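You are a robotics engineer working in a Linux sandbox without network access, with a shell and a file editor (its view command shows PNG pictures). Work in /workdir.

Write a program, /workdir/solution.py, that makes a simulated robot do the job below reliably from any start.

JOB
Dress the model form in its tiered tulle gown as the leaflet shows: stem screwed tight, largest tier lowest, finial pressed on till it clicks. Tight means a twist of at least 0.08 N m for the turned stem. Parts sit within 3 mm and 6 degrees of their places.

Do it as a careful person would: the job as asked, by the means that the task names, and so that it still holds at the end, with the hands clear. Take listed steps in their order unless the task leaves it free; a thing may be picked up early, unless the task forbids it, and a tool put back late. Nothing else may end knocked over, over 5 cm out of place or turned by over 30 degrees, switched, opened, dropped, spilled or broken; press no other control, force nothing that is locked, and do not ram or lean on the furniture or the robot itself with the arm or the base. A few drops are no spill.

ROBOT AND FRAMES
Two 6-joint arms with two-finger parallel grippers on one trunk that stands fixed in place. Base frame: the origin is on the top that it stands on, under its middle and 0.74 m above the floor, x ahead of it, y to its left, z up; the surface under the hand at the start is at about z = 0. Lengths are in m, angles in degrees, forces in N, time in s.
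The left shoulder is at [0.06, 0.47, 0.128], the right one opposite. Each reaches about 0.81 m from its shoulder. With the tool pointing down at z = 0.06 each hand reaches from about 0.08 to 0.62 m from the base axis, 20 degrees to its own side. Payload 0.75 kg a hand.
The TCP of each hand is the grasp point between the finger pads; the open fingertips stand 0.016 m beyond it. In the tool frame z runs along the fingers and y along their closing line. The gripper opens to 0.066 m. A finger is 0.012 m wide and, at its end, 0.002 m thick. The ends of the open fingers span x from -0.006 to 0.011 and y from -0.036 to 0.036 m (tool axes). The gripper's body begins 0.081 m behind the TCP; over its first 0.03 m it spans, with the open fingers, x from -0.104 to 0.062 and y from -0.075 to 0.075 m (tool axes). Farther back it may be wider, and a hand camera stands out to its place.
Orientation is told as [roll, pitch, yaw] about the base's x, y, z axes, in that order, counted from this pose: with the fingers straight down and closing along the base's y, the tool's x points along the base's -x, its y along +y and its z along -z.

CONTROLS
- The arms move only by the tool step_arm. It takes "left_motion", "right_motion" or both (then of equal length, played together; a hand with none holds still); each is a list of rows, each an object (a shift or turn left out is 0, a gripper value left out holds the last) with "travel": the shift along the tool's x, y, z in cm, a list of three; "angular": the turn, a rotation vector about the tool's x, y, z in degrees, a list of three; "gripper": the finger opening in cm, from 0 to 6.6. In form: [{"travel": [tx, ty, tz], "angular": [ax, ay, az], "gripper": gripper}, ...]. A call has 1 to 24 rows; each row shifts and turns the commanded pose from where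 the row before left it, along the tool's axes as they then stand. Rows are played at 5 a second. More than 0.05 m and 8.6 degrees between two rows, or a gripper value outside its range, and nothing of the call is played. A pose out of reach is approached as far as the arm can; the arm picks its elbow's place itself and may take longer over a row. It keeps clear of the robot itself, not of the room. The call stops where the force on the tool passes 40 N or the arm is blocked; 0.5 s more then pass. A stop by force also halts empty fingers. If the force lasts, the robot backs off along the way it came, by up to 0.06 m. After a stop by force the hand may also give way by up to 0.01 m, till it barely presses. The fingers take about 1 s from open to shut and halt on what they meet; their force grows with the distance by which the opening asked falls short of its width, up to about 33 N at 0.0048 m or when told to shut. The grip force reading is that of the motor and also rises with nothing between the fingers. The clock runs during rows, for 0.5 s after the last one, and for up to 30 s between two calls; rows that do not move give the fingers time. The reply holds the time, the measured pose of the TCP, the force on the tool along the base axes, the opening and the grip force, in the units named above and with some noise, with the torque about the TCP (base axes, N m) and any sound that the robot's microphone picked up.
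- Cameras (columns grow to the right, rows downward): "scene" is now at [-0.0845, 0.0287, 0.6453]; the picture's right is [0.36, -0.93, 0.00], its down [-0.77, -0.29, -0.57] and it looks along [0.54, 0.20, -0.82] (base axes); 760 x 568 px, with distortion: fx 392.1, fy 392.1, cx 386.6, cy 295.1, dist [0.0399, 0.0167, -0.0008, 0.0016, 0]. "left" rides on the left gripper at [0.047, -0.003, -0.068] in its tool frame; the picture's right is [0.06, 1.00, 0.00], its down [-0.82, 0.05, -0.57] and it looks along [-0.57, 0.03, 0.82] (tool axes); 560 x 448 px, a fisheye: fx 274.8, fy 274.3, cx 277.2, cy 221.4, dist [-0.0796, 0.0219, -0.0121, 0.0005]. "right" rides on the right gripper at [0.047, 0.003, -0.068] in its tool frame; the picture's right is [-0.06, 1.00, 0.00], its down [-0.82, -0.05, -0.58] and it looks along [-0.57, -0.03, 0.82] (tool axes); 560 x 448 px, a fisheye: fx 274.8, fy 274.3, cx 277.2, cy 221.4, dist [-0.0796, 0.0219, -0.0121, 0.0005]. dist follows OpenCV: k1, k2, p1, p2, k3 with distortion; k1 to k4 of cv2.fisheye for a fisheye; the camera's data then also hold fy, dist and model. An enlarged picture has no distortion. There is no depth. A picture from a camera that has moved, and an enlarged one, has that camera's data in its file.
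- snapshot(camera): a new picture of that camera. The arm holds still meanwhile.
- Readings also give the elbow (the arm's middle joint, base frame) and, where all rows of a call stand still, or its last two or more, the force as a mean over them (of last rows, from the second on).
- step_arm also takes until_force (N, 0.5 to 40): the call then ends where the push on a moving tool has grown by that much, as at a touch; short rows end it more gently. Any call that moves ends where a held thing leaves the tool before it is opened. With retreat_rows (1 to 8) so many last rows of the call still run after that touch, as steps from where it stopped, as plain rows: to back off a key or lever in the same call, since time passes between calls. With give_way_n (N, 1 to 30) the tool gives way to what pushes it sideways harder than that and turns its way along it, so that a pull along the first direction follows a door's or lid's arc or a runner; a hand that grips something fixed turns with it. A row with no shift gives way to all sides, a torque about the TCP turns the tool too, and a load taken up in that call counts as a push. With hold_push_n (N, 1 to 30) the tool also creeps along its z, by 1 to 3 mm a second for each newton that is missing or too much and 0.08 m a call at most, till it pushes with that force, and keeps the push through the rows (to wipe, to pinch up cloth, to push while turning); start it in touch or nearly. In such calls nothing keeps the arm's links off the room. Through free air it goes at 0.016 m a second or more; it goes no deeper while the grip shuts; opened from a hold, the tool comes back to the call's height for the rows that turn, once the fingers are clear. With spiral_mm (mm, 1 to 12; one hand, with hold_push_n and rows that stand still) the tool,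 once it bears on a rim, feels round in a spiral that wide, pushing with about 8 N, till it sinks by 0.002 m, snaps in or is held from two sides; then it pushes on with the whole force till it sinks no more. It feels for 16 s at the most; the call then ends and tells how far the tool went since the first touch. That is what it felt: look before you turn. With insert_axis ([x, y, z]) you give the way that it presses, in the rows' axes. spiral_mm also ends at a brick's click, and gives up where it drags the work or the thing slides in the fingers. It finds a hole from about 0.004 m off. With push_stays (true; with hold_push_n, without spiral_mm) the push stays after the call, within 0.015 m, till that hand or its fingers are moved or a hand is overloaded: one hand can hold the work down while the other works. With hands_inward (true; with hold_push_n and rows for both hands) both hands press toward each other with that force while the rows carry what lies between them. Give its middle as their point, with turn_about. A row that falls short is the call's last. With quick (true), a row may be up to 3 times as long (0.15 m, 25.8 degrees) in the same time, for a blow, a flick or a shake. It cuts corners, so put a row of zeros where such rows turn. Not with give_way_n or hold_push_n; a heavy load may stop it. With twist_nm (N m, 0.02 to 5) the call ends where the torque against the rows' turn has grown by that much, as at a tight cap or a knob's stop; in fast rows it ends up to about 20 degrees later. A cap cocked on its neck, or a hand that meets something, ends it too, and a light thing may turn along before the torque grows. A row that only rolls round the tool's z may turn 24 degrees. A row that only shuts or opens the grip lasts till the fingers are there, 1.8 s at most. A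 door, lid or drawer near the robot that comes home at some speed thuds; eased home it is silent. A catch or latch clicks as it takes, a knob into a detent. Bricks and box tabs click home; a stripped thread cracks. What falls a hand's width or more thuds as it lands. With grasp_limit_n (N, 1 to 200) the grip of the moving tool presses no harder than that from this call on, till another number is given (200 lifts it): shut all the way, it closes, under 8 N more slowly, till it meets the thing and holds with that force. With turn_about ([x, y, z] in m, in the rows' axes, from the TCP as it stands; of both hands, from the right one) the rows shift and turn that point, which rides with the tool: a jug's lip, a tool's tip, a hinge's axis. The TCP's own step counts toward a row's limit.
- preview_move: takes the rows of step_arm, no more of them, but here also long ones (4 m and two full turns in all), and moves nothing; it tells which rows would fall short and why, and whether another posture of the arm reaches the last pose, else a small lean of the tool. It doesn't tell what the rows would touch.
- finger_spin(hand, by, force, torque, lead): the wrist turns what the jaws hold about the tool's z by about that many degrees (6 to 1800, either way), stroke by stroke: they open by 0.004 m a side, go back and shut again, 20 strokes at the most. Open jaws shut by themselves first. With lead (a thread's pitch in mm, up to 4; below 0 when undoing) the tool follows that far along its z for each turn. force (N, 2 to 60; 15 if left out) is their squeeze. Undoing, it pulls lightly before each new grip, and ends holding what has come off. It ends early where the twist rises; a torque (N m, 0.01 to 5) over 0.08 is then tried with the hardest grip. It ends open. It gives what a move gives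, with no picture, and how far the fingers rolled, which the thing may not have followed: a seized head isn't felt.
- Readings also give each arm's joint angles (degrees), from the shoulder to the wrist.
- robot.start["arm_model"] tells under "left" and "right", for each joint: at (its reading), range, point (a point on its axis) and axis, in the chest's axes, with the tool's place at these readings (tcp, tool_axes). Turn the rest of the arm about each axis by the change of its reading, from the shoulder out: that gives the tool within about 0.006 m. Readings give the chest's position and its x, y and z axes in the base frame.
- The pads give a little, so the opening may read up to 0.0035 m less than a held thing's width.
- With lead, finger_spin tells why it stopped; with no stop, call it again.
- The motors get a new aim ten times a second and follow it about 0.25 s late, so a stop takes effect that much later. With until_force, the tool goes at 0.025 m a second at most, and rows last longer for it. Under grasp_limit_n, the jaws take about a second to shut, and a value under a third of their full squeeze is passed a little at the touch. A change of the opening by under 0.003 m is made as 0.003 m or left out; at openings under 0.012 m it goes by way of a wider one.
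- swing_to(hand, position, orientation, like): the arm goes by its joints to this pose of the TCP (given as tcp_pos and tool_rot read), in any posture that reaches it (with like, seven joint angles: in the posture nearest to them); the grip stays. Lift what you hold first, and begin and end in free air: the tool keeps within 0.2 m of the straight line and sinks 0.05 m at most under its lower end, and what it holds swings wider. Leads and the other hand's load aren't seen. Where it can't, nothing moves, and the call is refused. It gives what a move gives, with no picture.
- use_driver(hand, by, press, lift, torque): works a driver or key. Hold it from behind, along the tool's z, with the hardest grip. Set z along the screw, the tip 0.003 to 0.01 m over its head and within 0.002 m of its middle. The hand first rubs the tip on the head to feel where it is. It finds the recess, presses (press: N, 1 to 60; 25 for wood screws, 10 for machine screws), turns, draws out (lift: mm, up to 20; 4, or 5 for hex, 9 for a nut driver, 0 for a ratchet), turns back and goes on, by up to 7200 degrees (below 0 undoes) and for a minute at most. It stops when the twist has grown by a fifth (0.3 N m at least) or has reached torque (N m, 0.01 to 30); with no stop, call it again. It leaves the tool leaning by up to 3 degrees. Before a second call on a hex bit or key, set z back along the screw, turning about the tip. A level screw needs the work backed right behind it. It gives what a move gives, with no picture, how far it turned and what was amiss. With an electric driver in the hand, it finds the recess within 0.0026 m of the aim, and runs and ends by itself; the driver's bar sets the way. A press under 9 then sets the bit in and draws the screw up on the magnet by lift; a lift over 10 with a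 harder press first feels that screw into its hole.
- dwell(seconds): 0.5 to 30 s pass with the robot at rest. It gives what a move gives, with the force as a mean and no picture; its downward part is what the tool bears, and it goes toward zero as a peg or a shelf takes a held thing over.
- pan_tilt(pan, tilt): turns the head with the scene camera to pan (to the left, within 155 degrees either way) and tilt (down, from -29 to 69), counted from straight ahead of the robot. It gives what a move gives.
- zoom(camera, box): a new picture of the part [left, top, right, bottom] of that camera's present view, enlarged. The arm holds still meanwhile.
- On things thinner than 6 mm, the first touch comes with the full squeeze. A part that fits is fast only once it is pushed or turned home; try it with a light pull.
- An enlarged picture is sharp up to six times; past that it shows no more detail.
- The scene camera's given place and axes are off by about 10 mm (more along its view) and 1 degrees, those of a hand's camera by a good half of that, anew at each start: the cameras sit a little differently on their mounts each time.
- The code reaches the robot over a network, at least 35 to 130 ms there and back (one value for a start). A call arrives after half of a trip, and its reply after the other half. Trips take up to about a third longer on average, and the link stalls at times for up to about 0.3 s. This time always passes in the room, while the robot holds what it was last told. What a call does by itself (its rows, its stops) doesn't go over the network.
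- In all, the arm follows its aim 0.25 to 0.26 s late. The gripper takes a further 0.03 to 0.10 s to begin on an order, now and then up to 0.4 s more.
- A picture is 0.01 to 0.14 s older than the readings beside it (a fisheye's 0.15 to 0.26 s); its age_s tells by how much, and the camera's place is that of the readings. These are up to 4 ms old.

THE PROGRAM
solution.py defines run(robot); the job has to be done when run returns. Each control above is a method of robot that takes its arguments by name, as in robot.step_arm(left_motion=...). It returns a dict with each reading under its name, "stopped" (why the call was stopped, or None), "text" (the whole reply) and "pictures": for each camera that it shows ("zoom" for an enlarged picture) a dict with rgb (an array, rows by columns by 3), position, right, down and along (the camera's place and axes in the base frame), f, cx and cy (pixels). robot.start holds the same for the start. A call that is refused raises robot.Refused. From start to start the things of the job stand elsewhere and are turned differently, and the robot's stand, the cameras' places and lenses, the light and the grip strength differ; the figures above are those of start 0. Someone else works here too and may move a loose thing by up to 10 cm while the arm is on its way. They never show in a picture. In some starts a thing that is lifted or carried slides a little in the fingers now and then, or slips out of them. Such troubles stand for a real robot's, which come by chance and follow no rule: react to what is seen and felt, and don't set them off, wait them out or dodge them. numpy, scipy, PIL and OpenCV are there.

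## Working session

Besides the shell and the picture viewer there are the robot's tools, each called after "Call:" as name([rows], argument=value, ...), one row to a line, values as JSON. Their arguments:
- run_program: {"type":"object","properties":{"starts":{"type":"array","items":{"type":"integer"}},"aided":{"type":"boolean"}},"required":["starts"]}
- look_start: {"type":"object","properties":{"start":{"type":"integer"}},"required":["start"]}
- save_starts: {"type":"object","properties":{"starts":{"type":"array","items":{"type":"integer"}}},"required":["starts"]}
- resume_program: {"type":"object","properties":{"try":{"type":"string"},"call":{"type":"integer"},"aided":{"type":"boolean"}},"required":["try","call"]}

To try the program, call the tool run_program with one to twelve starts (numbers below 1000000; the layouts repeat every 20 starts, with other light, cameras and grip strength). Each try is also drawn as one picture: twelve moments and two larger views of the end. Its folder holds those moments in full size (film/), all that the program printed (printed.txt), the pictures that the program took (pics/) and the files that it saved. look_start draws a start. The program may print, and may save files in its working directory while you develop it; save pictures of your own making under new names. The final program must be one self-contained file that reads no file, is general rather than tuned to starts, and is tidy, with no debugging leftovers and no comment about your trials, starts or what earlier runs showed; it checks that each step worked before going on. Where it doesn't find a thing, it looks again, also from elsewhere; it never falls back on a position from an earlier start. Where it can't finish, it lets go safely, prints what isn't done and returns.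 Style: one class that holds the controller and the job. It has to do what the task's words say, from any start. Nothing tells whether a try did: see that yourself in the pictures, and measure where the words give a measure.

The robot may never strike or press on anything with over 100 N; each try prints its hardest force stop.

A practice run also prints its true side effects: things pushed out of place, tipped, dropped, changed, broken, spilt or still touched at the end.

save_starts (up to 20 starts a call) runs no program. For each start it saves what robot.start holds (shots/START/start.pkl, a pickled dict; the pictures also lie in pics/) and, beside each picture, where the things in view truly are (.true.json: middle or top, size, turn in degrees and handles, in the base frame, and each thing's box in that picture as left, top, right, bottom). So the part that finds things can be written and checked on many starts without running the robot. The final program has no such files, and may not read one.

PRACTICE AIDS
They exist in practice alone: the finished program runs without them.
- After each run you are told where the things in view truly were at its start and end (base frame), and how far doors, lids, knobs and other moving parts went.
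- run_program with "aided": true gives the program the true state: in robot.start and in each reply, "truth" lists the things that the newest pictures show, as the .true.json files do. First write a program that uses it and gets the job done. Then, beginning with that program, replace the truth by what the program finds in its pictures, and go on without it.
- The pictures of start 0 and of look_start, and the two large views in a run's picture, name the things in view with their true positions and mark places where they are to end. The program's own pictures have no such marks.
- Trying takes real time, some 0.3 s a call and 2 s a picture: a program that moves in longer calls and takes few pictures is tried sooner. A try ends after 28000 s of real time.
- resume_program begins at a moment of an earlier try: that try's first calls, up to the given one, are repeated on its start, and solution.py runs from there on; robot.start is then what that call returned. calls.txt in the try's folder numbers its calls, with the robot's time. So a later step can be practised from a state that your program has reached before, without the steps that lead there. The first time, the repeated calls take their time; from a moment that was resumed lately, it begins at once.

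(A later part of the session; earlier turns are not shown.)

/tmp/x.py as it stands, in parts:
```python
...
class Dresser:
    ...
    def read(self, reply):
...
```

Call:
run_program(starts=[237,238,239,240,241,242,243,244,245,246,247,248])

```text
start 237: the program ran to its end; ended at 868 s after 1035 calls; force stops 0; side effects: none; picture: runs/075_start237/film.png
truly, at the start (base frame, m): model form foot middle [0.284, 0.057, 0.017], turned -88.0 degrees; hoop cage middle [0.219, -0.125, 0.038], turned -52.0 degrees; largest tulle tier middle [0.363, 0.459, 0.056], turned -121.0 degrees; large tulle tier middle [0.431, 0.251, 0.046], turned 90.0 degrees; medium tulle tier middle [0.401, -0.136, 0.04], turned -111.0 degrees; small tulle tier middle [0.423, 0.056, 0.033], turned -11.0 degrees; satin sash middle [0.126, 0.007, 0.014], turned -14.0 degrees; model bodice middle [0.077, 0.186, 0.04], turned -71.0 degrees; neck ruff middle [0.308, 0.25, 0.006], turned -175.0 degrees; pearl choker middle [0.292, 0.144, 0.004], turned 171.0 degrees; turned stem middle [0.214, 0.256, 0.014], turned 154.0 degrees; neck finial middle [0.2, 0.491, 0.01], turned -109.0 degrees; double bearing middle [0.295, -0.25, 0.015], turned -90.0 degrees; half bearing middle [0.22, -0.25, 0.008], turned -90.0 degrees; double bearing middle [0.295, -0.306, 0.015], turned -90.0 degrees; half bearing middle [0.22, -0.306, 0.008], turned -90.0 degrees
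truly, at the end (base frame, m): model form foot middle [0.285, 0.054, 0.017], turned -87.0 degrees; hoop cage middle [0.285, 0.054, 0.058], turned -42.0 degrees; largest tulle tier middle [0.285, 0.054, 0.062], turned 179.0 degrees; large tulle tier middle [0.285, 0.054, 0.094], turned 50.0 degrees; medium tulle tier middle [0.285, 0.054, 0.123], turned -82.0 degrees; small tulle tier middle [0.285, 0.054, 0.152], turned -22.0 degrees; satin sash middle [0.285, 0.054, 0.186], turned 85.0 degrees; model bodice middle [0.284, 0.053, 0.228], turned -47.0 degrees; neck ruff middle [0.285, 0.054, 0.246], turned 165.0 degrees; pearl choker middle [0.285, 0.054, 0.255], turned 151.0 degrees; turned stem middle [0.285, 0.054, 0.046], turned 162.0 degrees; neck finial middle [0.285, 0.054, 0.273], turned 109.0 degrees; rubber buffer middle [0.295, -0.418, 0.007], turned -90.0 degrees; feed block middle [0.445, -0.5, 0.027], turned -90.0 degrees; half bearing middle [0.22, -0.418, 0.008], turned -90.0 degrees; rubber buffer middle [0.295, -0.362, 0.007], turned -90.0 degrees
The form is dressed.

start 238: the program ran to its end; ended at 754 s after 646 calls; force stops 0; side effects: none; picture: runs/075_start238/film.png
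truly, at the start (base frame, m): model form foot middle [0.282, 0.074, 0.017], turned -93.0 degrees; hoop cage middle [0.207, -0.124, 0.038], turned -60.0 degrees; largest tulle tier middle [0.425, 0.442, 0.056], turned 86.0 degrees; large tulle tier middle [0.44, 0.255, 0.046], turned 90.0 degrees; medium tulle tier middle [0.381, -0.15, 0.04], turned -170.0 degrees; small tulle tier middle [0.442, 0.089, 0.033], turned 158.0 degrees; satin sash middle [0.221, 0.341, 0.014], turned 159.0 degrees; model bodice middle [0.162, 0.074, 0.04], turned -48.0 degrees; neck ruff middle [0.175, 0.189, 0.006], turned -117.0 degrees; pearl choker middle [0.317, 0.233, 0.004], turned -66.0 degrees; turned stem middle [0.281, 0.336, 0.014], turned -170.0 degrees; neck finial middle [0.081, 0.171, 0.01], turned 25.0 degrees; feed block middle [0.445, -0.5, 0.027], turned -90.0 degrees; rubber buffer middle [0.295, -0.418, 0.007], turned -90.0 degrees; thumb nut middle [0.445, -0.595, 0.008], turned 90.0 degrees; fluter yoke middle [0.39, -0.325, 0.014], turned -90.0 degrees
truly, at the end (base frame, m): model form foot middle [0.283, 0.073, 0.017], turned -94.0 degrees; hoop cage middle [0.283, 0.073, 0.058], turned -40.0 degrees; largest tulle tier middle [0.283, 0.073, 0.062], turned 38.0 degrees; large tulle tier middle [0.283, 0.073, 0.094], turned 50.0 degrees; medium tulle tier middle [0.283, 0.074, 0.123], turned -141.0 degrees; small tulle tier middle [0.283, 0.073, 0.152], turned 178.0 degrees; satin sash middle [0.283, 0.073, 0.186], turned 140.0 degrees; model bodice middle [0.282, 0.072, 0.228], turned -38.0 degrees; neck ruff middle [0.283, 0.073, 0.246], turned -127.0 degrees; pearl choker middle [0.283, 0.073, 0.255], turned -105.0 degrees; turned stem middle [0.283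, 0.073, 0.046], turned 104.0 degrees; neck finial middle [0.283, 0.073, 0.273], turned 125.0 degrees; rubber buffer middle [0.295, -0.418, 0.007], turned -90.0 degrees; feed block middle [0.445, -0.5, 0.027], turned -90.0 degrees; half bearing middle [0.22, -0.418, 0.008], turned -90.0 degrees; rubber buffer middle [0.295, -0.362, 0.007], turned -90.0 degrees
The form is dressed.

start 239: the program ran to its end; ended at 894 s after 1107 calls; force stops 0; side effects: none; picture: runs/075_start239/film.png
truly, at the start (base frame, m): model form foot middle [0.32, 0.072, 0.017], turned 95.0 degrees; hoop cage middle [0.226, -0.102, 0.038], turned -106.0 degrees; largest tulle tier middle [0.494, 0.462, 0.056], turned -72.0 degrees; large tulle tier middle [0.42, 0.247, 0.046], turned 89.0 degrees; medium tulle tier middle [0.422, -0.115, 0.04], turned -114.0 degrees; small tulle tier middle [0.448, 0.059, 0.033], turned 90.0 degrees; satin sash middle [0.285, 0.257, 0.014], turned -51.0 degrees; model bodice middle [0.181, 0.547, 0.04], turned -129.0 degrees; neck ruff middle [0.181, 0.302, 0.006], turned 100.0 degrees; pearl choker middle [0.197, 0.015, 0.004], turned -152.0 degrees; turned stem middle [0.296, 0.175, 0.014], turned 68.0 degrees; neck finial middle [0.139, 0.123, 0.01], turned 129.0 degrees; feed block middle [0.445, -0.5, 0.027], turned -90.0 degrees; rubber buffer middle [0.295, -0.418, 0.007], turned -90.0 degrees; thumb nut middle [0.445, -0.595, 0.008], turned 90.0 degrees; fluter yoke middle [0.39, -0.325, 0.014], turned -90.0 degrees
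truly, at the end (base frame, m): model form foot middle [0.32, 0.071, 0.017], turned 95.0 degrees; hoop cage middle [0.32, 0.071, 0.058], turned -107.0 degrees; largest tulle tier middle [0.32, 0.071, 0.062], turned -123.0 degrees; large tulle tier middle [0.321, 0.071, 0.094], turned 69.0 degrees; medium tulle tier middle [0.321, 0.071, 0.123], turned -95.0 degrees; small tulle tier middle [0.32, 0.071, 0.152], turned 84.0 degrees; satin sash middle [0.32, 0.071, 0.186], turned -43.0 degrees; model bodice middle [0.321, 0.072, 0.228], turned 147.0 degrees; neck ruff middle [0.321, 0.071, 0.246], turned 87.0 degrees; pearl choker middle [0.32, 0.071, 0.255], turned 107.0 degrees; turned stem middle [0.32, 0.071, 0.046], turned 119.0 degrees; neck finial middle [0.32, 0.071, 0.273], turned 137.0 degrees; rubber buffer middle [0.295, -0.418, 0.007], turned -90.0 degrees; feed block middle [0.445, -0.5, 0.027], turned -90.0 degrees; half bearing middle [0.22, -0.418, 0.008], turned -90.0 degrees; rubber buffer middle [0.295, -0.362, 0.007], turned -90.0 degrees
The form is dressed.

start 240: the program ran to its end; ended at 806 s after 999 calls; force stops 0; side effects: none; picture: runs/075_start240/film.png
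truly, at the start (base frame, m): model form foot middle [0.288, 0.11, 0.017], turned -93.0 degrees; hoop cage middle [0.185, -0.145, 0.038], turned 103.0 degrees; largest tulle tier middle [0.391, 0.477, 0.056], turned -140.0 degrees; large tulle tier middle [0.442, 0.234, 0.046], turned 90.0 degrees; medium tulle tier middle [0.421, -0.079, 0.04], turned -79.0 degrees; small tulle tier middle [0.444, 0.072, 0.033], turned 84.0 degrees; satin sash middle [0.279, 0.29, 0.014], turned 141.0 degrees; model bodice middle [0.134, 0.168, 0.04], turned 169.0 degrees; neck ruff middle [0.18, 0.36, 0.006], turned 26.0 degrees; pearl choker middle [0.125, 0.066, 0.004], turned -38.0 degrees; turned stem middle [0.263, 0.007, 0.014], turned 19.0 degrees; neck finial middle [0.199, 0.258, 0.01], turned -110.0 degrees; feed block middle [0.445, -0.5, 0.027], turned -90.0 degrees; rubber buffer middle [0.295, -0.418, 0.007], turned -90.0 degrees; thumb nut middle [0.445, -0.595, 0.008], turned 90.0 degrees; fluter yoke middle [0.39, -0.325, 0.014], turned -90.0 degrees
truly, at the end (base frame, m): model form foot middle [0.289, 0.109, 0.017], turned -93.0 degrees; hoop cage middle [0.289, 0.109, 0.058], turned 123.0 degrees; largest tulle tier middle [0.289, 0.109, 0.062], turned 160.0 degrees; large tulle tier middle [0.289, 0.109, 0.094], turned 50.0 degrees; medium tulle tier middle [0.289, 0.109, 0.123], turned -76.0 degrees; small tulle tier middle [0.288, 0.109, 0.152], turned 112.0 degrees; satin sash middle [0.288, 0.109, 0.186], turned 100.0 degrees; model bodice middle [0.288, 0.111, 0.228], turned -160.0 degrees; neck ruff middle [0.289, 0.109, 0.246], turned 15.0 degrees; pearl choker middle [0.289, 0.11, 0.255], turned -24.0 degrees; turned stem middle [0.289, 0.109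, 0.046], turned -60.0 degrees; neck finial middle [0.288, 0.109, 0.273], turned 105.0 degrees; rubber buffer middle [0.295, -0.418, 0.007], turned -90.0 degrees; half bearing middle [0.22, -0.418, 0.008], turned -90.0 degrees; feed block middle [0.445, -0.5, 0.027], turned -90.0 degrees; rubber buffer middle [0.295, -0.362, 0.007], turned -90.0 degrees
Setback: the turned stem is not where it was
The form is dressed.

start 241: the program ran to its end; ended at 815 s after 944 calls; force stops 0; side effects: none; picture: runs/075_start241/film.png
truly, at the start (base frame, m): model form foot middle [0.241, 0.108, 0.017], turned 173.0 degrees; hoop cage middle [0.136, -0.07, 0.038], turned -27.0 degrees; largest tulle tier middle [0.435, 0.428, 0.056], turned 90.0 degrees; large tulle tier middle [0.429, 0.243, 0.046], turned 82.0 degrees; medium tulle tier middle [0.416, -0.099, 0.04], turned 28.0 degrees; small tulle tier middle [0.384, 0.067, 0.033], turned 76.0 degrees; satin sash middle [0.213, 0.243, 0.014], turned 139.0 degrees; model bodice middle [0.102, 0.139, 0.04], turned -157.0 degrees; neck ruff middle [0.273, 0.328, 0.006], turned -10.0 degrees; pearl choker middle [0.293, 0.219, 0.004], turned 167.0 degrees; turned stem middle [0.099, 0.232, 0.014], turned 59.0 degrees; neck finial middle [0.275, 0.442, 0.01], turned 143.0 degrees; feed block middle [0.445, -0.5, 0.027], turned -90.0 degrees; rubber buffer middle [0.295, -0.418, 0.007], turned -90.0 degrees; thumb nut middle [0.445, -0.595, 0.008], turned 90.0 degrees; fluter yoke middle [0.39, -0.325, 0.014], turned -90.0 degrees
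truly, at the end (base frame, m): model form foot middle [0.241, 0.107, 0.017], turned 172.0 degrees; hoop cage middle [0.241, 0.107, 0.058], turned -57.0 degrees; largest tulle tier middle [0.241, 0.108, 0.062], turned 21.0 degrees; large tulle tier middle [0.241, 0.107, 0.094], turned 42.0 degrees; medium tulle tier middle [0.241, 0.108, 0.123], turned 47.0 degrees; small tulle tier middle [0.241, 0.108, 0.152], turned 35.0 degrees; satin sash middle [0.241, 0.108, 0.186], turned 128.0 degrees; model bodice middle [0.242, 0.109, 0.228], turned -179.0 degrees; neck ruff middle [0.241, 0.108, 0.246], turned -40.0 degrees; pearl choker middle [0.242, 0.107, 0.255], turned -24.0 degrees; turned stem middle [0.241, 0.107, 0.046], turned 103.0 degrees; neck finial middle [0.242, 0.107, 0.273], turned 103.0 degrees; rubber buffer middle [0.295, -0.418, 0.007], turned -90.0 degrees; feed block middle [0.445, -0.5, 0.027], turned -90.0 degrees; half bearing middle [0.22, -0.418, 0.008], turned -90.0 degrees; rubber buffer middle [0.295, -0.362, 0.007], turned -90.0 degrees
Setback: the turned stem is not where it was
The form is dressed.

start 242: the program ran to its end; ended at 778 s after 789 calls; force stops 0; side effects: none; picture: runs/075_start242/film.png
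truly, at the start (base frame, m): model form foot middle [0.196, 0.177, 0.017], turned -154.0 degrees; hoop cage middle [0.318, -0.026, 0.038], turned -122.0 degrees; largest tulle tier middle [0.411, 0.437, 0.056], turned 90.0 degrees; large tulle tier middle [0.44, 0.255, 0.046], turned 90.0 degrees; medium tulle tier middle [0.514, -0.116, 0.04], turned -170.0 degrees; small tulle tier middle [0.465, 0.08, 0.033], turned 90.0 degrees; satin sash middle [0.312, 0.149, 0.014], turned 130.0 degrees; model bodice middle [0.255, 0.498, 0.04], turned 170.0 degrees; neck ruff middle [0.065, 0.335, 0.006], turned 69.0 degrees; pearl choker middle [0.093, 0.077, 0.004], turned -96.0 degrees; turned stem middle [0.258, 0.325, 0.014], turned 68.0 degrees; neck finial middle [0.264, 0.425, 0.01], turned -85.0 degrees; chalk cartridge middle [0.395, 0.635, 0.022], turned 90.0 degrees; double bearing middle [0.295, -0.25, 0.015], turned -90.0 degrees; half bearing middle [0.22, -0.25, 0.008], turned -90.0 degrees; chalk puffer middle [0.315, 0.709, 0.022], turned -90.0 degrees
truly, at the end (base frame, m): model form foot middle [0.197, 0.176, 0.017], turned -155.0 degrees; hoop cage middle [0.196, 0.176, 0.058], turned -131.0 degrees; largest tulle tier middle [0.196, 0.176, 0.062], turned 31.0 degrees; large tulle tier middle [0.197, 0.176, 0.094], turned 51.0 degrees; medium tulle tier middle [0.197, 0.177, 0.123], turned -159.0 degrees; small tulle tier middle [0.197, 0.177, 0.152], turned 62.0 degrees; satin sash middle [0.196, 0.177, 0.186], turned 82.0 degrees; model bodice middle [0.197, 0.177, 0.228], turned 93.0 degrees; neck ruff middle [0.197, 0.177, 0.246], turned 91.0 degrees; pearl choker middle [0.196, 0.176, 0.255], turned 142.0 degrees; turned stem middle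 [0.197, 0.176, 0.046], turned -41.0 degrees; neck finial middle [0.196, 0.177, 0.273], turned 93.0 degrees; rubber buffer middle [0.295, -0.418, 0.007], turned -90.0 degrees; feed block middle [0.445, -0.5, 0.027], turned -90.0 degrees; half bearing middle [0.22, -0.418, 0.008], turned -90.0 degrees; rubber buffer middle [0.295, -0.362, 0.007], turned -90.0 degrees
The form is dressed.

start 243: the program ran to its end; ended at 856 s after 813 calls; force stops 0; side effects: none; picture: runs/075_start243/film.png
truly, at the start (base frame, m): model form foot middle [0.273, 0.075, 0.017], turned -2.0 degrees; hoop cage middle [0.269, -0.127, 0.038], turned -45.0 degrees; largest tulle tier middle [0.386, 0.451, 0.056], turned 89.0 degrees; large tulle tier middle [0.44, 0.255, 0.046], turned 90.0 degrees; medium tulle tier middle [0.47, -0.157, 0.04], turned 106.0 degrees; small tulle tier middle [0.413, 0.036, 0.033], turned 65.0 degrees; satin sash middle [0.189, 0.306, 0.014], turned -99.0 degrees; model bodice middle [0.247, 0.428, 0.04], turned -16.0 degrees; neck ruff middle [0.294, 0.269, 0.006], turned -112.0 degrees; pearl choker middle [0.153, 0.047, 0.004], turned -27.0 degrees; turned stem middle [0.316, 0.188, 0.014], turned -135.0 degrees; neck finial middle [0.209, 0.246, 0.01], turned -149.0 degrees; feed block middle [0.445, -0.5, 0.027], turned -90.0 degrees; rubber buffer middle [0.295, -0.418, 0.007], turned -90.0 degrees; thumb nut middle [0.445, -0.595, 0.008], turned 90.0 degrees; fluter yoke middle [0.39, -0.325, 0.014], turned -90.0 degrees
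truly, at the end (base frame, m): model form foot middle [0.274, 0.074, 0.017], turned -2.0 degrees; hoop cage middle [0.274, 0.074, 0.058], turned -36.0 degrees; largest tulle tier middle [0.274, 0.074, 0.062], turned 28.0 degrees; large tulle tier middle [0.274, 0.074, 0.094], turned 60.0 degrees; medium tulle tier middle [0.274, 0.074, 0.123], turned 136.0 degrees; small tulle tier middle [0.273, 0.074, 0.152], turned 105.0 degrees; satin sash middle [0.273, 0.074, 0.186], turned -129.0 degrees; model bodice middle [0.272, 0.073, 0.228], turned -66.0 degrees; neck ruff middle [0.274, 0.074, 0.246], turned -132.0 degrees; pearl choker middle [0.274, 0.074, 0.255], turned -89.0 degrees; turned stem middle [0.274, 0.074, 0.046], turned 143.0 degrees; neck finial middle [0.274, 0.074, 0.273], turned 134.0 degrees; rubber buffer middle [0.295, -0.418, 0.007], turned -90.0 degrees; feed block middle [0.445, -0.5, 0.027], turned -90.0 degrees; half bearing middle [0.22, -0.418, 0.008], turned -90.0 degrees; rubber buffer middle [0.295, -0.362, 0.007], turned -90.0 degrees
The form is dressed.

start 244: the program ran to its end; ended at 811 s after 780 calls; force stops 0; side effects: none; picture: runs/075_start244/film.png
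truly, at the start (base frame, m): model form foot middle [0.317, 0.054, 0.017], turned -115.0 degrees; hoop cage middle [0.153, 0.089, 0.038], turned -87.0 degrees; largest tulle tier middle [0.436, 0.455, 0.056], turned 88.0 degrees; large tulle tier middle [0.396, 0.231, 0.046], turned 84.0 degrees; medium tulle tier middle [0.316, -0.138, 0.04], turned 108.0 degrees; small tulle tier middle [0.456, 0.08, 0.033], turned 88.0 degrees; satin sash middle [0.208, 0.202, 0.014], turned 132.0 degrees; model bodice middle [0.271, 0.381, 0.04], turned 176.0 degrees; neck ruff middle [0.092, 0.283, 0.006], turned 114.0 degrees; pearl choker middle [0.271, 0.284, 0.004], turned -110.0 degrees; turned stem middle [0.189, 0.314, 0.014], turned -19.0 degrees; neck finial middle [0.285, 0.467, 0.01], turned 63.0 degrees; feed block middle [0.445, -0.5, 0.027], turned -90.0 degrees; rubber buffer middle [0.295, -0.418, 0.007], turned -90.0 degrees; thumb nut middle [0.445, -0.595, 0.008], turned 90.0 degrees; fluter yoke middle [0.39, -0.325, 0.014], turned -90.0 degrees
truly, at the end (base frame, m): model form foot middle [0.318, 0.053, 0.017], turned -115.0 degrees; hoop cage middle [0.318, 0.053, 0.058], turned -68.0 degrees; largest tulle tier middle [0.318, 0.053, 0.062], turned 19.0 degrees; large tulle tier middle [0.318, 0.053, 0.094], turned 64.0 degrees; medium tulle tier middle [0.318, 0.053, 0.123], turned 117.0 degrees; small tulle tier middle [0.317, 0.053, 0.152], turned 109.0 degrees; satin sash middle [0.317, 0.053, 0.186], turned 133.0 degrees; model bodice middle [0.319, 0.053, 0.228], turned 136.0 degrees; neck ruff middle [0.318, 0.052, 0.246], turned 71.0 degrees; pearl choker middle [0.318, 0.052, 0.255], turned -133.0 degrees; turned stem middle [0.318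, 0.053, 0.046], turned 47.0 degrees; neck finial middle [0.318, 0.052, 0.273], turned 104.0 degrees; rubber buffer middle [0.295, -0.418, 0.007], turned -90.0 degrees; feed block middle [0.445, -0.5, 0.027], turned -90.0 degrees; half bearing middle [0.22, -0.418, 0.008], turned -90.0 degrees; rubber buffer middle [0.295, -0.362, 0.007], turned -90.0 degrees
Setback: the left arm stopped: stopped in row 4 (left hand): the held thing left the tool; the commanded pose is now the measured one
Setback: the neck ruff is not in the fingers
The form is dressed.

start 245: the program ran to its end; ended at 878 s after 882 calls; force stops 0; side effects: none; picture: runs/075_start245/film.png
truly, at the start (base frame, m): model form foot middle [0.079, 0.225, 0.017], turned -90.0 degrees; hoop cage middle [0.192, -0.08, 0.038], turned -75.0 degrees; largest tulle tier middle [0.38, 0.464, 0.056], turned -88.0 degrees; large tulle tier middle [0.411, 0.279, 0.046], turned 89.0 degrees; medium tulle tier middle [0.464, -0.151, 0.04], turned 177.0 degrees; small tulle tier middle [0.439, 0.001, 0.033], turned 100.0 degrees; satin sash middle [0.389, 0.124, 0.014], turned 155.0 degrees; model bodice middle [0.223, 0.093, 0.04], turned -15.0 degrees; neck ruff middle [0.244, 0.179, 0.006], turned -29.0 degrees; pearl choker middle [0.328, -0.012, 0.004], turned -69.0 degrees; turned stem middle [0.179, 0.271, 0.014], turned -128.0 degrees; neck finial middle [0.305, 0.091, 0.01], turned 175.0 degrees; feed block middle [0.445, -0.5, 0.027], turned -90.0 degrees; rubber buffer middle [0.295, -0.418, 0.007], turned -90.0 degrees; thumb nut middle [0.445, -0.595, 0.008], turned 90.0 degrees; fluter yoke middle [0.39, -0.325, 0.014], turned -90.0 degrees
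truly, at the end (base frame, m): model form foot middle [0.079, 0.224, 0.017], turned -91.0 degrees; hoop cage middle [0.079, 0.224, 0.058], turned -89.0 degrees; largest tulle tier middle [0.08, 0.223, 0.062], turned -164.0 degrees; large tulle tier middle [0.08, 0.223, 0.094], turned 39.0 degrees; medium tulle tier middle [0.079, 0.223, 0.123], turned -163.0 degrees; small tulle tier middle [0.079, 0.223, 0.152], turned 70.0 degrees; satin sash middle [0.079, 0.224, 0.186], turned 114.0 degrees; model bodice middle [0.079, 0.222, 0.228], turned -35.0 degrees; neck ruff middle [0.08, 0.224, 0.246], turned -79.0 degrees; pearl choker middle [0.079, 0.223, 0.255], turned -173.0 degrees; turned stem middle [0.079, 0.224, 0.046], turned 120.0 degrees; neck finial middle [0.079, 0.223, 0.273], turned 111.0 degrees; rubber buffer middle [0.295, -0.418, 0.007], turned -90.0 degrees; half bearing middle [0.22, -0.418, 0.008], turned -90.0 degrees; feed block middle [0.445, -0.5, 0.027], turned -90.0 degrees; rubber buffer middle [0.295, -0.362, 0.007], turned -90.0 degrees
Setback: the pearl choker is not where it was
The form is dressed.

start 246: the program ran to its end; ended at 935 s after 1102 calls; force stops 0; side effects: none; picture: runs/075_start246/film.png
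truly, at the start (base frame, m): model form foot middle [0.271, 0.069, 0.017], turned -67.0 degrees; hoop cage middle [0.202, -0.149, 0.038], turned 5.0 degrees; largest tulle tier middle [0.43, 0.44, 0.056], turned 90.0 degrees; large tulle tier middle [0.44, 0.255, 0.046], turned 90.0 degrees; medium tulle tier middle [0.422, -0.152, 0.04], turned 94.0 degrees; small tulle tier middle [0.459, 0.095, 0.033], turned 85.0 degrees; satin sash middle [0.267, 0.19, 0.014], turned -121.0 degrees; model bodice middle [0.225, 0.279, 0.04], turned 168.0 degrees; neck ruff middle [0.287, 0.475, 0.006], turned -22.0 degrees; pearl choker middle [0.405, -0.009, 0.004], turned 13.0 degrees; turned stem middle [0.1, 0.15, 0.014], turned -97.0 degrees; neck finial middle [0.047, 0.341, 0.01], turned -177.0 degrees; double bearing middle [0.295, -0.25, 0.015], turned -90.0 degrees; half bearing middle [0.22, -0.25, 0.008], turned -90.0 degrees; double bearing middle [0.295, -0.306, 0.015], turned -90.0 degrees; half bearing middle [0.22, -0.306, 0.008], turned -90.0 degrees
truly, at the end (base frame, m): model form foot middle [0.272, 0.067, 0.017], turned -67.0 degrees; hoop cage middle [0.272, 0.067, 0.058], turned 4.0 degrees; largest tulle tier middle [0.272, 0.066, 0.062], turned 22.0 degrees; large tulle tier middle [0.272, 0.066, 0.094], turned 49.0 degrees; medium tulle tier middle [0.271, 0.067, 0.123], turned 106.0 degrees; small tulle tier middle [0.271, 0.067, 0.152], turned 114.0 degrees; satin sash middle [0.271, 0.067, 0.186], turned 78.0 degrees; model bodice middle [0.272, 0.068, 0.228], turned 156.0 degrees; neck ruff middle [0.272, 0.067, 0.246], turned -124.0 degrees; pearl choker middle [0.271, 0.067, 0.255], turned 61.0 degrees; turned stem middle [0.272,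 0.067, 0.046], turned -64.0 degrees; neck finial middle [0.271, 0.067, 0.273], turned 171.0 degrees; rubber buffer middle [0.295, -0.418, 0.007], turned -90.0 degrees; feed block middle [0.445, -0.5, 0.027], turned -90.0 degrees; half bearing middle [0.22, -0.418, 0.008], turned -90.0 degrees; rubber buffer middle [0.295, -0.362, 0.007], turned -90.0 degrees
Setback: the right arm stopped: stopped in row 7 (right hand): the held thing left the tool; the commanded pose is now the measured one
The form is dressed.

start 247: the program ran to its end; ended at 816 s after 1017 calls; force stops 0; side effects: none; picture: runs/075_start247/film.png
truly, at the start (base frame, m): model form foot middle [0.231, -0.031, 0.017], turned 171.0 degrees; hoop cage middle [0.23, -0.161, 0.038], turned 90.0 degrees; largest tulle tier middle [0.409, 0.449, 0.056], turned 94.0 degrees; large tulle tier middle [0.389, 0.25, 0.046], turned 94.0 degrees; medium tulle tier middle [0.415, -0.111, 0.04], turned -160.0 degrees; small tulle tier middle [0.425, 0.054, 0.033], turned 91.0 degrees; satin sash middle [0.262, 0.353, 0.014], turned -18.0 degrees; model bodice middle [0.145, 0.13, 0.04], turned -177.0 degrees; neck ruff middle [0.131, 0.35, 0.006], turned 12.0 degrees; pearl choker middle [0.25, 0.13, 0.004], turned 36.0 degrees; turned stem middle [0.213, 0.274, 0.014], turned 95.0 degrees; neck finial middle [0.266, 0.493, 0.01], turned -165.0 degrees; double bearing middle [0.295, -0.25, 0.015], turned -90.0 degrees; chalk cartridge middle [0.395, 0.635, 0.022], turned 90.0 degrees; half bearing middle [0.22, -0.25, 0.008], turned -90.0 degrees; gown leaflet middle [0.629, 0.195, 0.133], turned -90.0 degrees
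truly, at the end (base frame, m): model form foot middle [0.232, -0.029, 0.017], turned 171.0 degrees; hoop cage middle [0.232, -0.03, 0.058], turned 88.0 degrees; largest tulle tier middle [0.232, -0.03, 0.062], turned 33.0 degrees; large tulle tier middle [0.232, -0.03, 0.094], turned 64.0 degrees; medium tulle tier middle [0.232, -0.03, 0.123], turned -140.0 degrees; small tulle tier middle [0.232, -0.03, 0.152], turned 70.0 degrees; satin sash middle [0.231, -0.03, 0.186], turned -59.0 degrees; model bodice middle [0.232, -0.029, 0.228], turned 138.0 degrees; neck ruff middle [0.231, -0.03, 0.246], turned 140.0 degrees; pearl choker middle [0.232, -0.03, 0.255], turned 103.0 degrees; turned stem middle [0.232, -0.03, 0.046], turned -98.0 degrees; neck finial middle [0.231, -0.03, 0.273], turned 102.0 degrees; rubber buffer middle [0.295, -0.418, 0.007], turned -90.0 degrees; feed block middle [0.445, -0.5, 0.027], turned -90.0 degrees; half bearing middle [0.22, -0.418, 0.008], turned -90.0 degrees; rubber buffer middle [0.295, -0.362, 0.007], turned -90.0 degrees
The form is dressed.

start 248: the program ran to its end; ended at 774 s after 1000 calls; force stops 0; side effects: none; picture: runs/075_start248/film.png
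truly, at the start (base frame, m): model form foot middle [0.31, 0.155, 0.017], turned -97.0 degrees; hoop cage middle [0.139, -0.038, 0.038], turned 38.0 degrees; largest tulle tier middle [0.398, 0.557, 0.056], turned 93.0 degrees; large tulle tier middle [0.399, 0.328, 0.046], turned 87.0 degrees; medium tulle tier middle [0.402, -0.017, 0.04], turned 34.0 degrees; small tulle tier middle [0.455, 0.164, 0.033], turned 94.0 degrees; satin sash middle [0.119, 0.198, 0.014], turned 166.0 degrees; model bodice middle [0.164, 0.59, 0.04], turned -4.0 degrees; neck ruff middle [0.197, 0.42, 0.006], turned 50.0 degrees; pearl choker middle [0.205, 0.095, 0.004], turned -58.0 degrees; turned stem middle [0.186, 0.285, 0.014], turned -76.0 degrees; neck finial middle [0.262, 0.261, 0.01], turned 79.0 degrees; feed block middle [0.445, -0.4, 0.027], turned -90.0 degrees; thumb nut middle [0.445, -0.495, 0.008], turned 90.0 degrees; thumb nut middle [0.445, -0.56, 0.008], turned 90.0 degrees; fluter leaflet middle [0.629, -0.47, 0.133], turned -90.0 degrees
truly, at the end (base frame, m): model form foot middle [0.31, 0.154, 0.017], turned -97.0 degrees; largest tulle tier middle [0.31, 0.154, 0.062], turned 23.0 degrees; large tulle tier middle [0.31, 0.154, 0.094], turned 57.0 degrees; medium tulle tier middle [0.311, 0.153, 0.123], turned 24.0 degrees; small tulle tier middle [0.31, 0.153, 0.152], turned 135.0 degrees; satin sash middle [0.31, 0.153, 0.186], turned 136.0 degrees; model bodice middle [0.309, 0.153, 0.228], turned -103.0 degrees; neck ruff middle [0.31, 0.153, 0.246], turned 90.0 degrees; pearl choker middle [0.31, 0.153, 0.255], turned 91.0 degrees; turned stem middle [0.31, 0.154, 0.046], turned 112.0 degrees; neck finial middle [0.31, 0.153, 0.273], turned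 129.0 degrees; thumb nut middle [0.445, -0.495, 0.008], turned 90.0 degrees; feed block middle [0.445, -0.4, 0.027], turned -90.0 degrees; thumb nut middle [0.445, -0.56, 0.008], turned 90.0 degrees; plain roller middle [0.365, -0.695, 0.045], turned -90.0 degrees; rubber buffer middle [0.295, -0.318, 0.007], turned -90.0 degrees
The form is dressed.
```

View /workdir/runs/075_start246/film.png

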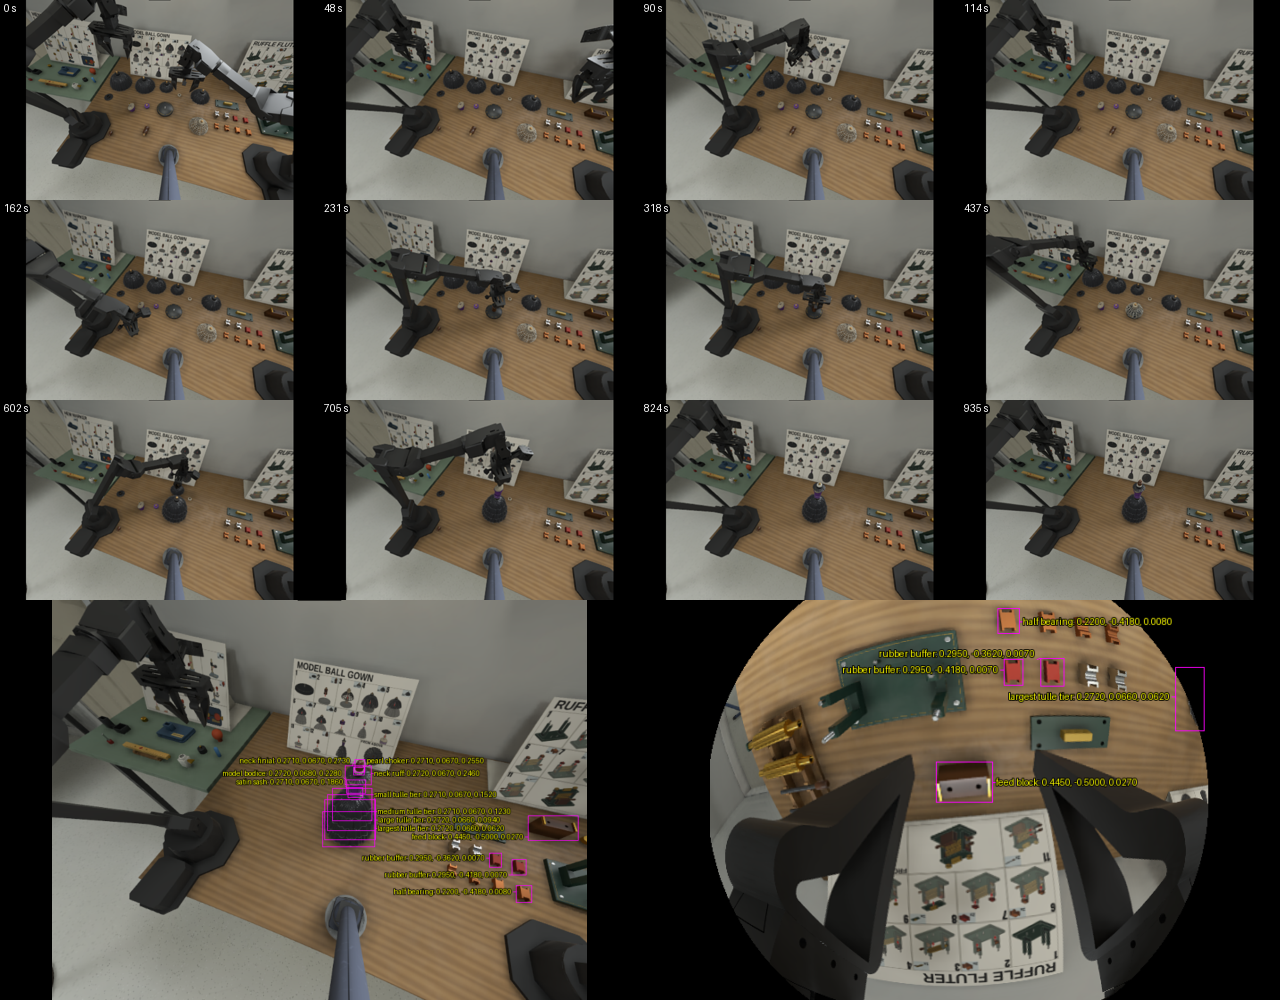

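```bash
cd /workdir; for d in runs/0[4-7]*; do f=$d/printed.txt; [ -f $f ] || continue; if grep -qE "left the tool|not in the fingers|Not done" $f; then p=""; if [ -f $d/dev.log ]; then p=$(grep -E "MOVE|left the tool|not in the fingers" $d/dev.log | grep -B1 -E "PRINT" | grep MOVE | awk '{print $4}' | tr '\n' ' '); fi; echo "$(basename $d) | $p | $(grep -cE 'Setback' $f) | $(tail -1 $f | cut -c1-60)"; fi; done
```

```text
040_start80 |  | 2 | The form is dressed.
040_start82 | ruff  | 2 | The form is dressed.
040_start83 | sash  | 1 | The form is dressed.
040_start92 |  | 1 | The form is dressed.
040_start98 |  | 2 | The form is dressed.
041_start110 |  | 20 | Not done: finial
041_start113 | large  | 1 | The form is dressed.
041_start114 | sash  | 2 | The form is dressed.
044_start122 |  | 2 | The form is dressed.
044_start123 |  | 2 | The form is dressed.
044_start124 |  | 1 | The form is dressed.
044_start128 |  | 1 | The form is dressed.
044_start129 |  | 4 | The form is dressed.
045_start129 |  | 2 | The form is dressed.
045_start131 |  | 20 | Not done: largest tier, large tier, medium tier, small tier,
045_start132 | bodice bodice  | 4 | The form is dressed.
045_start135 | ruff  | 1 | The form is dressed.
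046_start133 |  | 3 | Setback: the left arm stopped: stopped in row 4 (left hand):
047_start151 |  | 11 | The form is dressed.
047_start152 |  | 20 | Not done: finial
047_start171 |  | 20 | Not done: finial
047_start172 |  | 20 | Not done: finial
048_start153 | cage  | 1 | The form is dressed.
048_start154 |  | 20 | Not done: finial
048_start162 |  | 2 | The form is dressed.
048_start192 |  | 1 | The form is dressed.
049_start164 |  | 1 | The form is dressed.
049_start168 |  | 1 | The form is dressed.
052_start179 |  | 1 | The form is dressed.
052_start180 | ruff ruff ruff ruff ruff ruff ruff ruff ruff ruff ruff ruff  | 20 | Not done: neck ruff, pearl choker, finial
052_start182 |  | 1 | The form is dressed.
052_start184 | finial  | 1 | The form is dressed.
052_start185 |  | 1 | The form is dressed.
052_start186 |  | 1 | The form is dressed.
056_start180 |  | 20 | Not done: neck ruff, pearl choker, finial
057_start180 |  | 2 | The form is dressed.
058_start1 | ruff  | 1 | The form is dressed.
058_start4 | ruff  | 1 | The form is dressed.
059_start187 |  | 1 | The form is dressed.
059_start190 |  | 1 | The form is dressed.
059_start194 |  | 1 | The form is dressed.
060_start202 |  | 20 | Not done: turned stem, hoop cage, largest tier, large tier, 
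060_start206 |  | 2 | The form is dressed.
060_start209 |  | 1 | The form is dressed.
062_start300 |  | 20 | Not done: small tier, satin sash, bodice, neck ruff, pearl c
062_start301 | stem  | 20 | Not done: turned stem, hoop cage, largest tier, large tier, 
062_start303 |  | 20 | Not done: turned stem, hoop cage, largest tier, large tier, 
062_start304 |  | 20 | Not done: medium tier, small tier, satin sash, bodice, neck 
062_start310 |  | 20 | Not done: turned stem, hoop cage, largest tier, large tier, 
062_start311 |  | 20 | Not done: turned stem, hoop cage, largest tier, large tier, 
065_start305 |  | 9 | Setback: the large tier does not go onto the largest tier
067_start213 |  | 1 | The form is dressed.
068_start313 |  | 14 | Not done: medium tier, small tier, satin sash, bodice, neck 
068_start316 | ruff  | 4 | The form is dressed.
068_start317 |  | 15 | Not done: small tier, satin sash, bodice, neck ruff, pearl c
068_start318 |  | 4 | The form is dressed.
070_start227 |  | 1 | The form is dressed.
070_start236 |  | 2 | The form is dressed.
074_start12 | finial  | 2 | The form is dressed.
075_start244 |  | 2 | The form is dressed.
075_start246 |  | 1 | The form is dressed.
```

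```bash
cd /workdir; for d in 060_start202 045_start131 068_start313 068_start317 062_start300 062_start304 062_start301 062_start303 062_start310 062_start311; do echo "== $d"; sort runs/$d/printed.txt | uniq -c | sort -rn | cut -c1-150 | head -5; done; ls runs | grep -E "^06[1-9]"; cat dev/e60.py dev/e61.py
```

```text
== 060_start202
     12 Setback: no hand can get at the turned stem
      7 Setback: the turned stem is not where it was
      1 Setback: the left arm stopped: stopped in row 3 (left hand): the held thing left the tool; the commanded pose is now the measured one
      1 Not done: turned stem, hoop cage, largest tier, large tier, medium tier, small tier, satin sash, bodice, neck ruff, pearl choker, finial
== 045_start131
     11 Setback: no hand can get at the largest tier
      3 Setback: the largest tier does not go onto the hoop cage
      3 Setback: the largest tier did not stay where it was put
      2 Setback: the small tier is nowhere to be seen
      1 Setback: the turned stem is not where it was
== 068_start313
     10 Setback: the medium tier is nowhere to be seen
      1 Setback: the medium tier is not where it was
      1 Setback: forced drop of medium
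      1 Setback: forced drop of largest
      1 Setback: forced drop of cage
== 068_start317
     11 Setback: the small tier is nowhere to be seen
      1 Setback: the right arm stopped: out of reach
      1 Setback: the left arm stopped: stopped in row 7 (left hand): the held thing left the tool; the commanded pose is now the measured one
      1 Setback: forced drop of small
      1 Setback: forced drop of cage
== 062_start300
     17 Setback: the small tier is nowhere to be seen
      1 Setback: the left arm stopped: stopped in row 4 (left hand): the held thing left the tool; the commanded pose is now the measured one
      1 Setback: forced drop of medium
      1 Setback: forced drop of largest
      1 Not done: small tier, satin sash, bodice, neck ruff, pearl choker, finial
== 062_start304
      9 Setback: the small tier is nowhere to be seen
      3 Setback: the medium tier is nowhere to be seen
      3 Setback: the large tier is nowhere to be seen
      1 Setback: the medium tier is not where it was
      1 Setback: the large tier is not where it was
== 062_start301
     18 Setback: the turned stem is not where it was
      1 Setback: the turned stem is not in the fingers
      1 Setback: forced drop of stem
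      1 Not done: turned stem, hoop cage, largest tier, large tier, medium tier, small tier, satin sash, bodice, neck ruff, pearl choker, finial
== 062_start303
     13 Setback: the turned stem is not where it was
      6 Setback: the turned stem is nowhere to be seen
      1 Setback: forced drop of stem
      1 Not done: turned stem, hoop cage, largest tier, large tier, medium tier, small tier, satin sash, bodice, neck ruff, pearl choker, finial
== 062_start310
      8 Setback: the turned stem is nowhere to be seen
      5 Setback: the hoop cage is nowhere to be seen
      4 Setback: no hand can get at the turned stem
      1 Setback: the turned stem is not where it was
      1 Setback: no hand can get at the turned stem on the form
== 062_start311
     17 Setback: no hand can get at the turned stem
      2 Setback: the turned stem is nowhere to be seen
      1 Setback: forced drop of small
      1 Not done: turned stem, hoop cage, largest tier, large tier, medium tier, small tier, satin sash, bodice, neck ruff, pearl choker, finial
061_start202
062_start300
062_start301
062_start302
062_start303
062_start304
062_start305
062_start306
062_start307
062_start308
062_start309
062_start310
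062_start311
063_start310
064_start311
065_start305
066_start305
067_start213
067_start214
067_start215
067_start216
067_start217
067_start218
067_start219
067_start220
067_start221
067_start222
067_start223
067_start224
068_start312
068_start313
068_start314
068_start315
068_start316
068_start317
068_start318
068_start319
069_start319
class Drop(Dev):
    def send(self, arm, rows, **options):
        load = arm.load
        if load and load.part.name in self.todrop and len(rows) > 6 and not options:
            self.todrop.discard(load.part.name)
            k = int(self.rng.integers(0, len(rows) - 3))
            rows = [dict(r) for r in rows[:k + 2]]
            rows[k]['gripper'] = min(6.6, 100 * arm.width + 0.8)
            super().send(arm, rows)
            self.say('FORCED', load.part.name, 'row', k, 'tcp', mm(self.tool_pose(arm.side)[0]), 'form', mm(self.home(load.part)))
            super().send(arm, [{'gripper': 0}, {'travel': [0, 0, 0]}])
            arm.aim, arm.adrift = arm.joints, True
            raise Setback('forced drop of ' + load.part.name)
        return super().send(arm, rows, **options)
@guard
def run(robot):
    D = Drop(robot); D.rng = np.random.default_rng(int(robot.start['pictures']['scene']['rgb'].sum()))
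    names = list(SHAPES)[1:]; w = np.array([3, 1, .7, .7, .7, .7, 2, 2, 2, 2, 2]); D.todrop = set(D.rng.choice(names, 4, replace=False, p=w / w.sum()))
    D.dress(); D.say('END cpu', round(time.process_time()))
class Drop(Dev):
    def send(self, arm, rows, **options):
        load = arm.load
        if load and load.part.name in self.todrop and len(rows) > 6 and not options:
            self.todrop.discard(load.part.name)
            k = int(self.rng.integers(0, len(rows) - 3))
            rows = [dict(r) for r in rows[:k + 2]]
            rows[k]['gripper'] = min(6.6, 100 * arm.width + 0.8)
            super().send(arm, rows)
            self.say('FORCED', load.part.name, 'row', k, 'tcp', mm(self.tool_pose(arm.side)[0]), 'form', mm(self.home(load.part)))
            super().send(arm, [{'gripper': 0}, {'travel': [0, 0, 0]}])
            arm.aim, arm.adrift = arm.joints, True
            raise Setback('forced drop of ' + load.part.name)
        return super().send(arm, rows, **options)
@guard
def run(robot):
    D = Drop(robot); D.rng = np.random.default_rng(int(robot.start['pictures']['scene']['rgb'].sum()))
    names = list(SHAPES)[1:]; w = np.array([1, 2, 2, 2, 2, 2, 1, 1, 1, 1, 1.]); D.todrop = set(D.rng.choice(names, 3, replace=False, p=w / w.sum()))
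    D.dress(); D.say('END cpu', round(time.process_time()))
```

```bash
cd /workdir; cat > /tmp/drops.py <<'EOF'
import glob, re, os
for d in sorted(glob.glob('runs/0[3-7]*')):
    f = d + '/dev.log'
    if not os.path.exists(f): continue
    L = open(f).read().split('\n'); last = ''
    for i, l in enumerate(L):
        if ' MOVE ' in l: last = l
        if 'NOTE' in l and 'left the tool' in l:
            nxt = [x for x in L[i+1:i+200] if ' MOVE ' in x][:1]
            print(os.path.basename(d), re.search(r'row \d+', l).group(), '|', ' '.join(last.split()[3:])[:70], '| next:', ' '.join(nxt[0].split()[3:])[:40] if nxt else '-', '|', open(d + '/printed.txt').read().strip().split('\n')[-1][:14])
EOF
python3 /tmp/drops.py
```

```text
034_start63 row 2 | stem left from [290. 359. 26.] FORM [286. 80. 46.] lean -0.0 -0.0 | next: stem left from [300. 70. 47.] FORM [286. | AttributeError
034_start66 row 5 | medium right from [ 428. -147. 65.] FORM [275. 72. 148.] lean 20.0 20. | next: medium right from [ 432. -147. 65.] FORM | Not done: fini
038_start78 row 10 | sash left from [226. 339. 14.] FORM [286. 71. 186.] lean -0.0 -0.0 | next: sash left from [277. 231. 14.] FORM [286 | The form is dr
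040_start80 row 4 | largest left from [404. 470. 98.] FORM [297. 103. 104.] lean 10.0 10.0 | next: largest left from [403. 471. 98.] FORM [ | The form is dr
040_start80 row 8 | choker left from [133. 62. 4.] FORM [297. 101. 255.] lean -20.0 -20.0 | next: choker left from [132. 58. 4.] FORM [297 | The form is dr
040_start92 row 8 | sash left from [153. 370. 14.] FORM [316. 20. 186.] lean -10.0 -10.0 | next: sash left from [206. 283. 14.] FORM [316 | The form is dr
040_start98 row 3 | stem left from [286. 335. 14.] to [320. 330. 13.] lean 0.0 0.0 | next: stem left from [358. 356. 14.] to [185.  | The form is dr
040_start98 row 4 | stem left from [184. 268. 14.] to [320. 330. 26.] lean -38.0 52.0 | next: stem left from [206. 289. 14.] to [320.  | The form is dr
041_start110 row 8 | finial left from [187. 326. 11.] FORM [308. 100. 273.] lean -35.0 52.0 | next: - | Not done: fini
044_start122 row 5 | small left from [458. 82. 51.] FORM [189. 178. 170.] lean 20.0 20.0 | next: small left from [476. 68. 51.] FORM [189 | The form is dr
044_start123 row 5 | cage right from [ 284. -122. 60.] FORM [286. 80. 80.] lean 20.0 20.0 | next: cage left from [ 279. -119. 60.] FORM [2 | The form is dr
044_start123 row 13 | choker left from [486. 135. 4.] FORM [286. 80. 255.] lean -0.0 -0.0 | next: choker left from [459. 158. 4.] FORM [28 | The form is dr
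044_start124 row 3 | finial left from [289. 467. 10.] to [305. 435. 10.] lean 1.0 -0.0 | next: finial left from [280. 470. 10.] to [305 | The form is dr
044_start128 row 11 | stem left from [183. 285. 14.] to [260. -15. 13.] lean -0.0 0.0 | next: stem left from [214. 166. 14.] to [260.  | The form is dr
044_start129 row 19 | choker right from [ 284. -157. 4.] to [155. 15. 4.] lean -30.0 -30.0 | next: choker left from [158. 1. 4.] FORM [327. | The form is dr
045_start129 row 7 | sash left from [203. 212. 14.] FORM [328. 38. 186.] lean 10.0 10.0 | next: sash left from [203. 216. 14.] FORM [328 | The form is dr
045_start129 row 5 | choker right from [ 284. -156. 4.] FORM [327. 37. 255.] lean -30.0 -30 | next: choker right from [ 285. -160. 4.] FORM  | The form is dr
046_start133 row 4 | bodice left from [394. 480. 66.] FORM [305. 99. 254.] lean 10.0 10.0 | next: bodice left from [156. 234. 19.] to [380 | Setback: the l
046_start133 row 4 | bodice left from [397. 466. 28.] FORM [305. 99. 254.] lean 30.0 -50.0 | next: bodice left from [368. 445. 14.] to [410 | Setback: the l
047_start151 row 10 | finial left from [170. 73. 10.] to [275. 360. 10.] lean -1.0 -1.0 | next: finial left from [287. 321. 10.] FORM [3 | The form is dr
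047_start152 row 3 | bodice left from [256. 577. 12.] to [335. 435. 12.] lean 10.0 10.0 | next: bodice left from [248. 576. 13.] to [305 | Not done: fini
048_start154 row 11 | stem left from [171. 148. 13.] to [110. 135. 26.] lean -38.0 52.0 | next: stem left from [256. 68. 14.] to [110. 1 | Not done: fini
048_start154 row 8 | finial left from [287. 314. 10.] FORM [355. 100. 273.] lean -38.0 52.0 | next: - | Not done: fini
048_start162 row 5 | medium right from [ 507. -115. 65.] to [320. 15. 65.] lean 20.0 20.0 | next: medium right from [487. -95. 65.] to [32 | The form is dr
048_start162 row 7 | small left from [458. 81. 51.] FORM [191. 176. 170.] lean 20.0 20.0 | next: small left from [440. 84. 51.] FORM [191 | The form is dr
048_start192 row 10 | stem left from [200. 300. 26.] FORM [317. 20. 46.] lean -0.0 -0.0 | next: stem left from [319. 109. 14.] to [215.  | The form is dr
049_start164 row 7 | finial left from [288. 467. 10.] to [320. 435. 10.] lean 11.0 10.0 | next: finial left from [298. 454. 10.] to [260 | The form is dr
049_start168 row 8 | stem left from [182. 284. 14.] to [245. 345. 14.] lean 1.0 -0.0 | next: stem left from [195. 293. 14.] to [245.  | The form is dr
052_start179 row 6 | ruff left from [183. 304. 7.] FORM [325. 72. 248.] lean 10.0 10.0 | next: ruff left from [178. 306. 7.] FORM [325. | The form is dr
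052_start180 row 17 | ruff left from [191. 356. 7.] FORM [296. 104. 248.] lean 10.0 10.0 | next: ruff left from [284. 241. 7.] FORM [296. | Not done: neck
052_start182 row 24 | choker left from [87. 78. 4.] to [275. 330. 4.] lean -10.0 -10.0 | next: cage left from [312. -25. 60.] FORM [190 | The form is dr
052_start185 row 9 | finial left from [312. 93. 10.] FORM [ 84. 224. 273.] lean -38.0 52.0 | next: finial left from [460. 241. 10.] to [320 | The form is dr
052_start186 row 6 | bodice left from [225. 280. 66.] FORM [274. 70. 254.] lean 10.0 10.0 | next: bodice left from [223. 282. 66.] FORM [2 | The form is dr
057_start180 row 7 | finial left from [348. 329. 10.] FORM [296. 104. 273.] lean -38.0 52.0 | next: finial left from [352. 283. 13.] FORM [2 | The form is dr
059_start187 row 5 | small left from [418. 40. 51.] FORM [224. -39. 170.] lean 20.0 20.0 | next: small left from [424. 40. 51.] FORM [224 | The form is dr
059_start190 row 5 | finial left from [188. 327. 10.] FORM [309. 99. 273.] lean -37.0 52.0 | next: finial left from [201. 347. 10.] FORM [3 | The form is dr
059_start194 row 3 | choker left from [153. 53. 4.] FORM [352. 102. 255.] lean 10.0 10.0 | next: finial left from [286. 315. 10.] FORM [3 | The form is dr
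062_start300 row 4 | stem left from [185. -16. 26.] FORM [297. 105. 46.] lean -0.0 -0.0 | next: stem left from [187. -6. 26.] FORM [297. | Not done: smal
065_start305 row 17 | large left from [214. -47. 98.] to [215. -45. 78.] lean 10.0 10.0 | next: large left from [228. 196. 78.] FORM [ 7 | Setback: the l
068_start317 row 7 | sash left from [128. 9. 14.] to [320. 420. 14.] lean -0.0 -0.0 | next: medium right from [ 404. -132. 65.] FORM | Not done: smal
068_start318 row 14 | ruff left from [180. 187. 7.] FORM [287. 70. 248.] lean 10.0 10.0 | next: ruff left from [174. 156. 7.] FORM [287. | The form is dr
068_start318 row 7 | choker left from [323. 230. 4.] FORM [287. 70. 255.] lean 10.0 10.0 | next: choker left from [323. 230. 4.] FORM [28 | The form is dr
```

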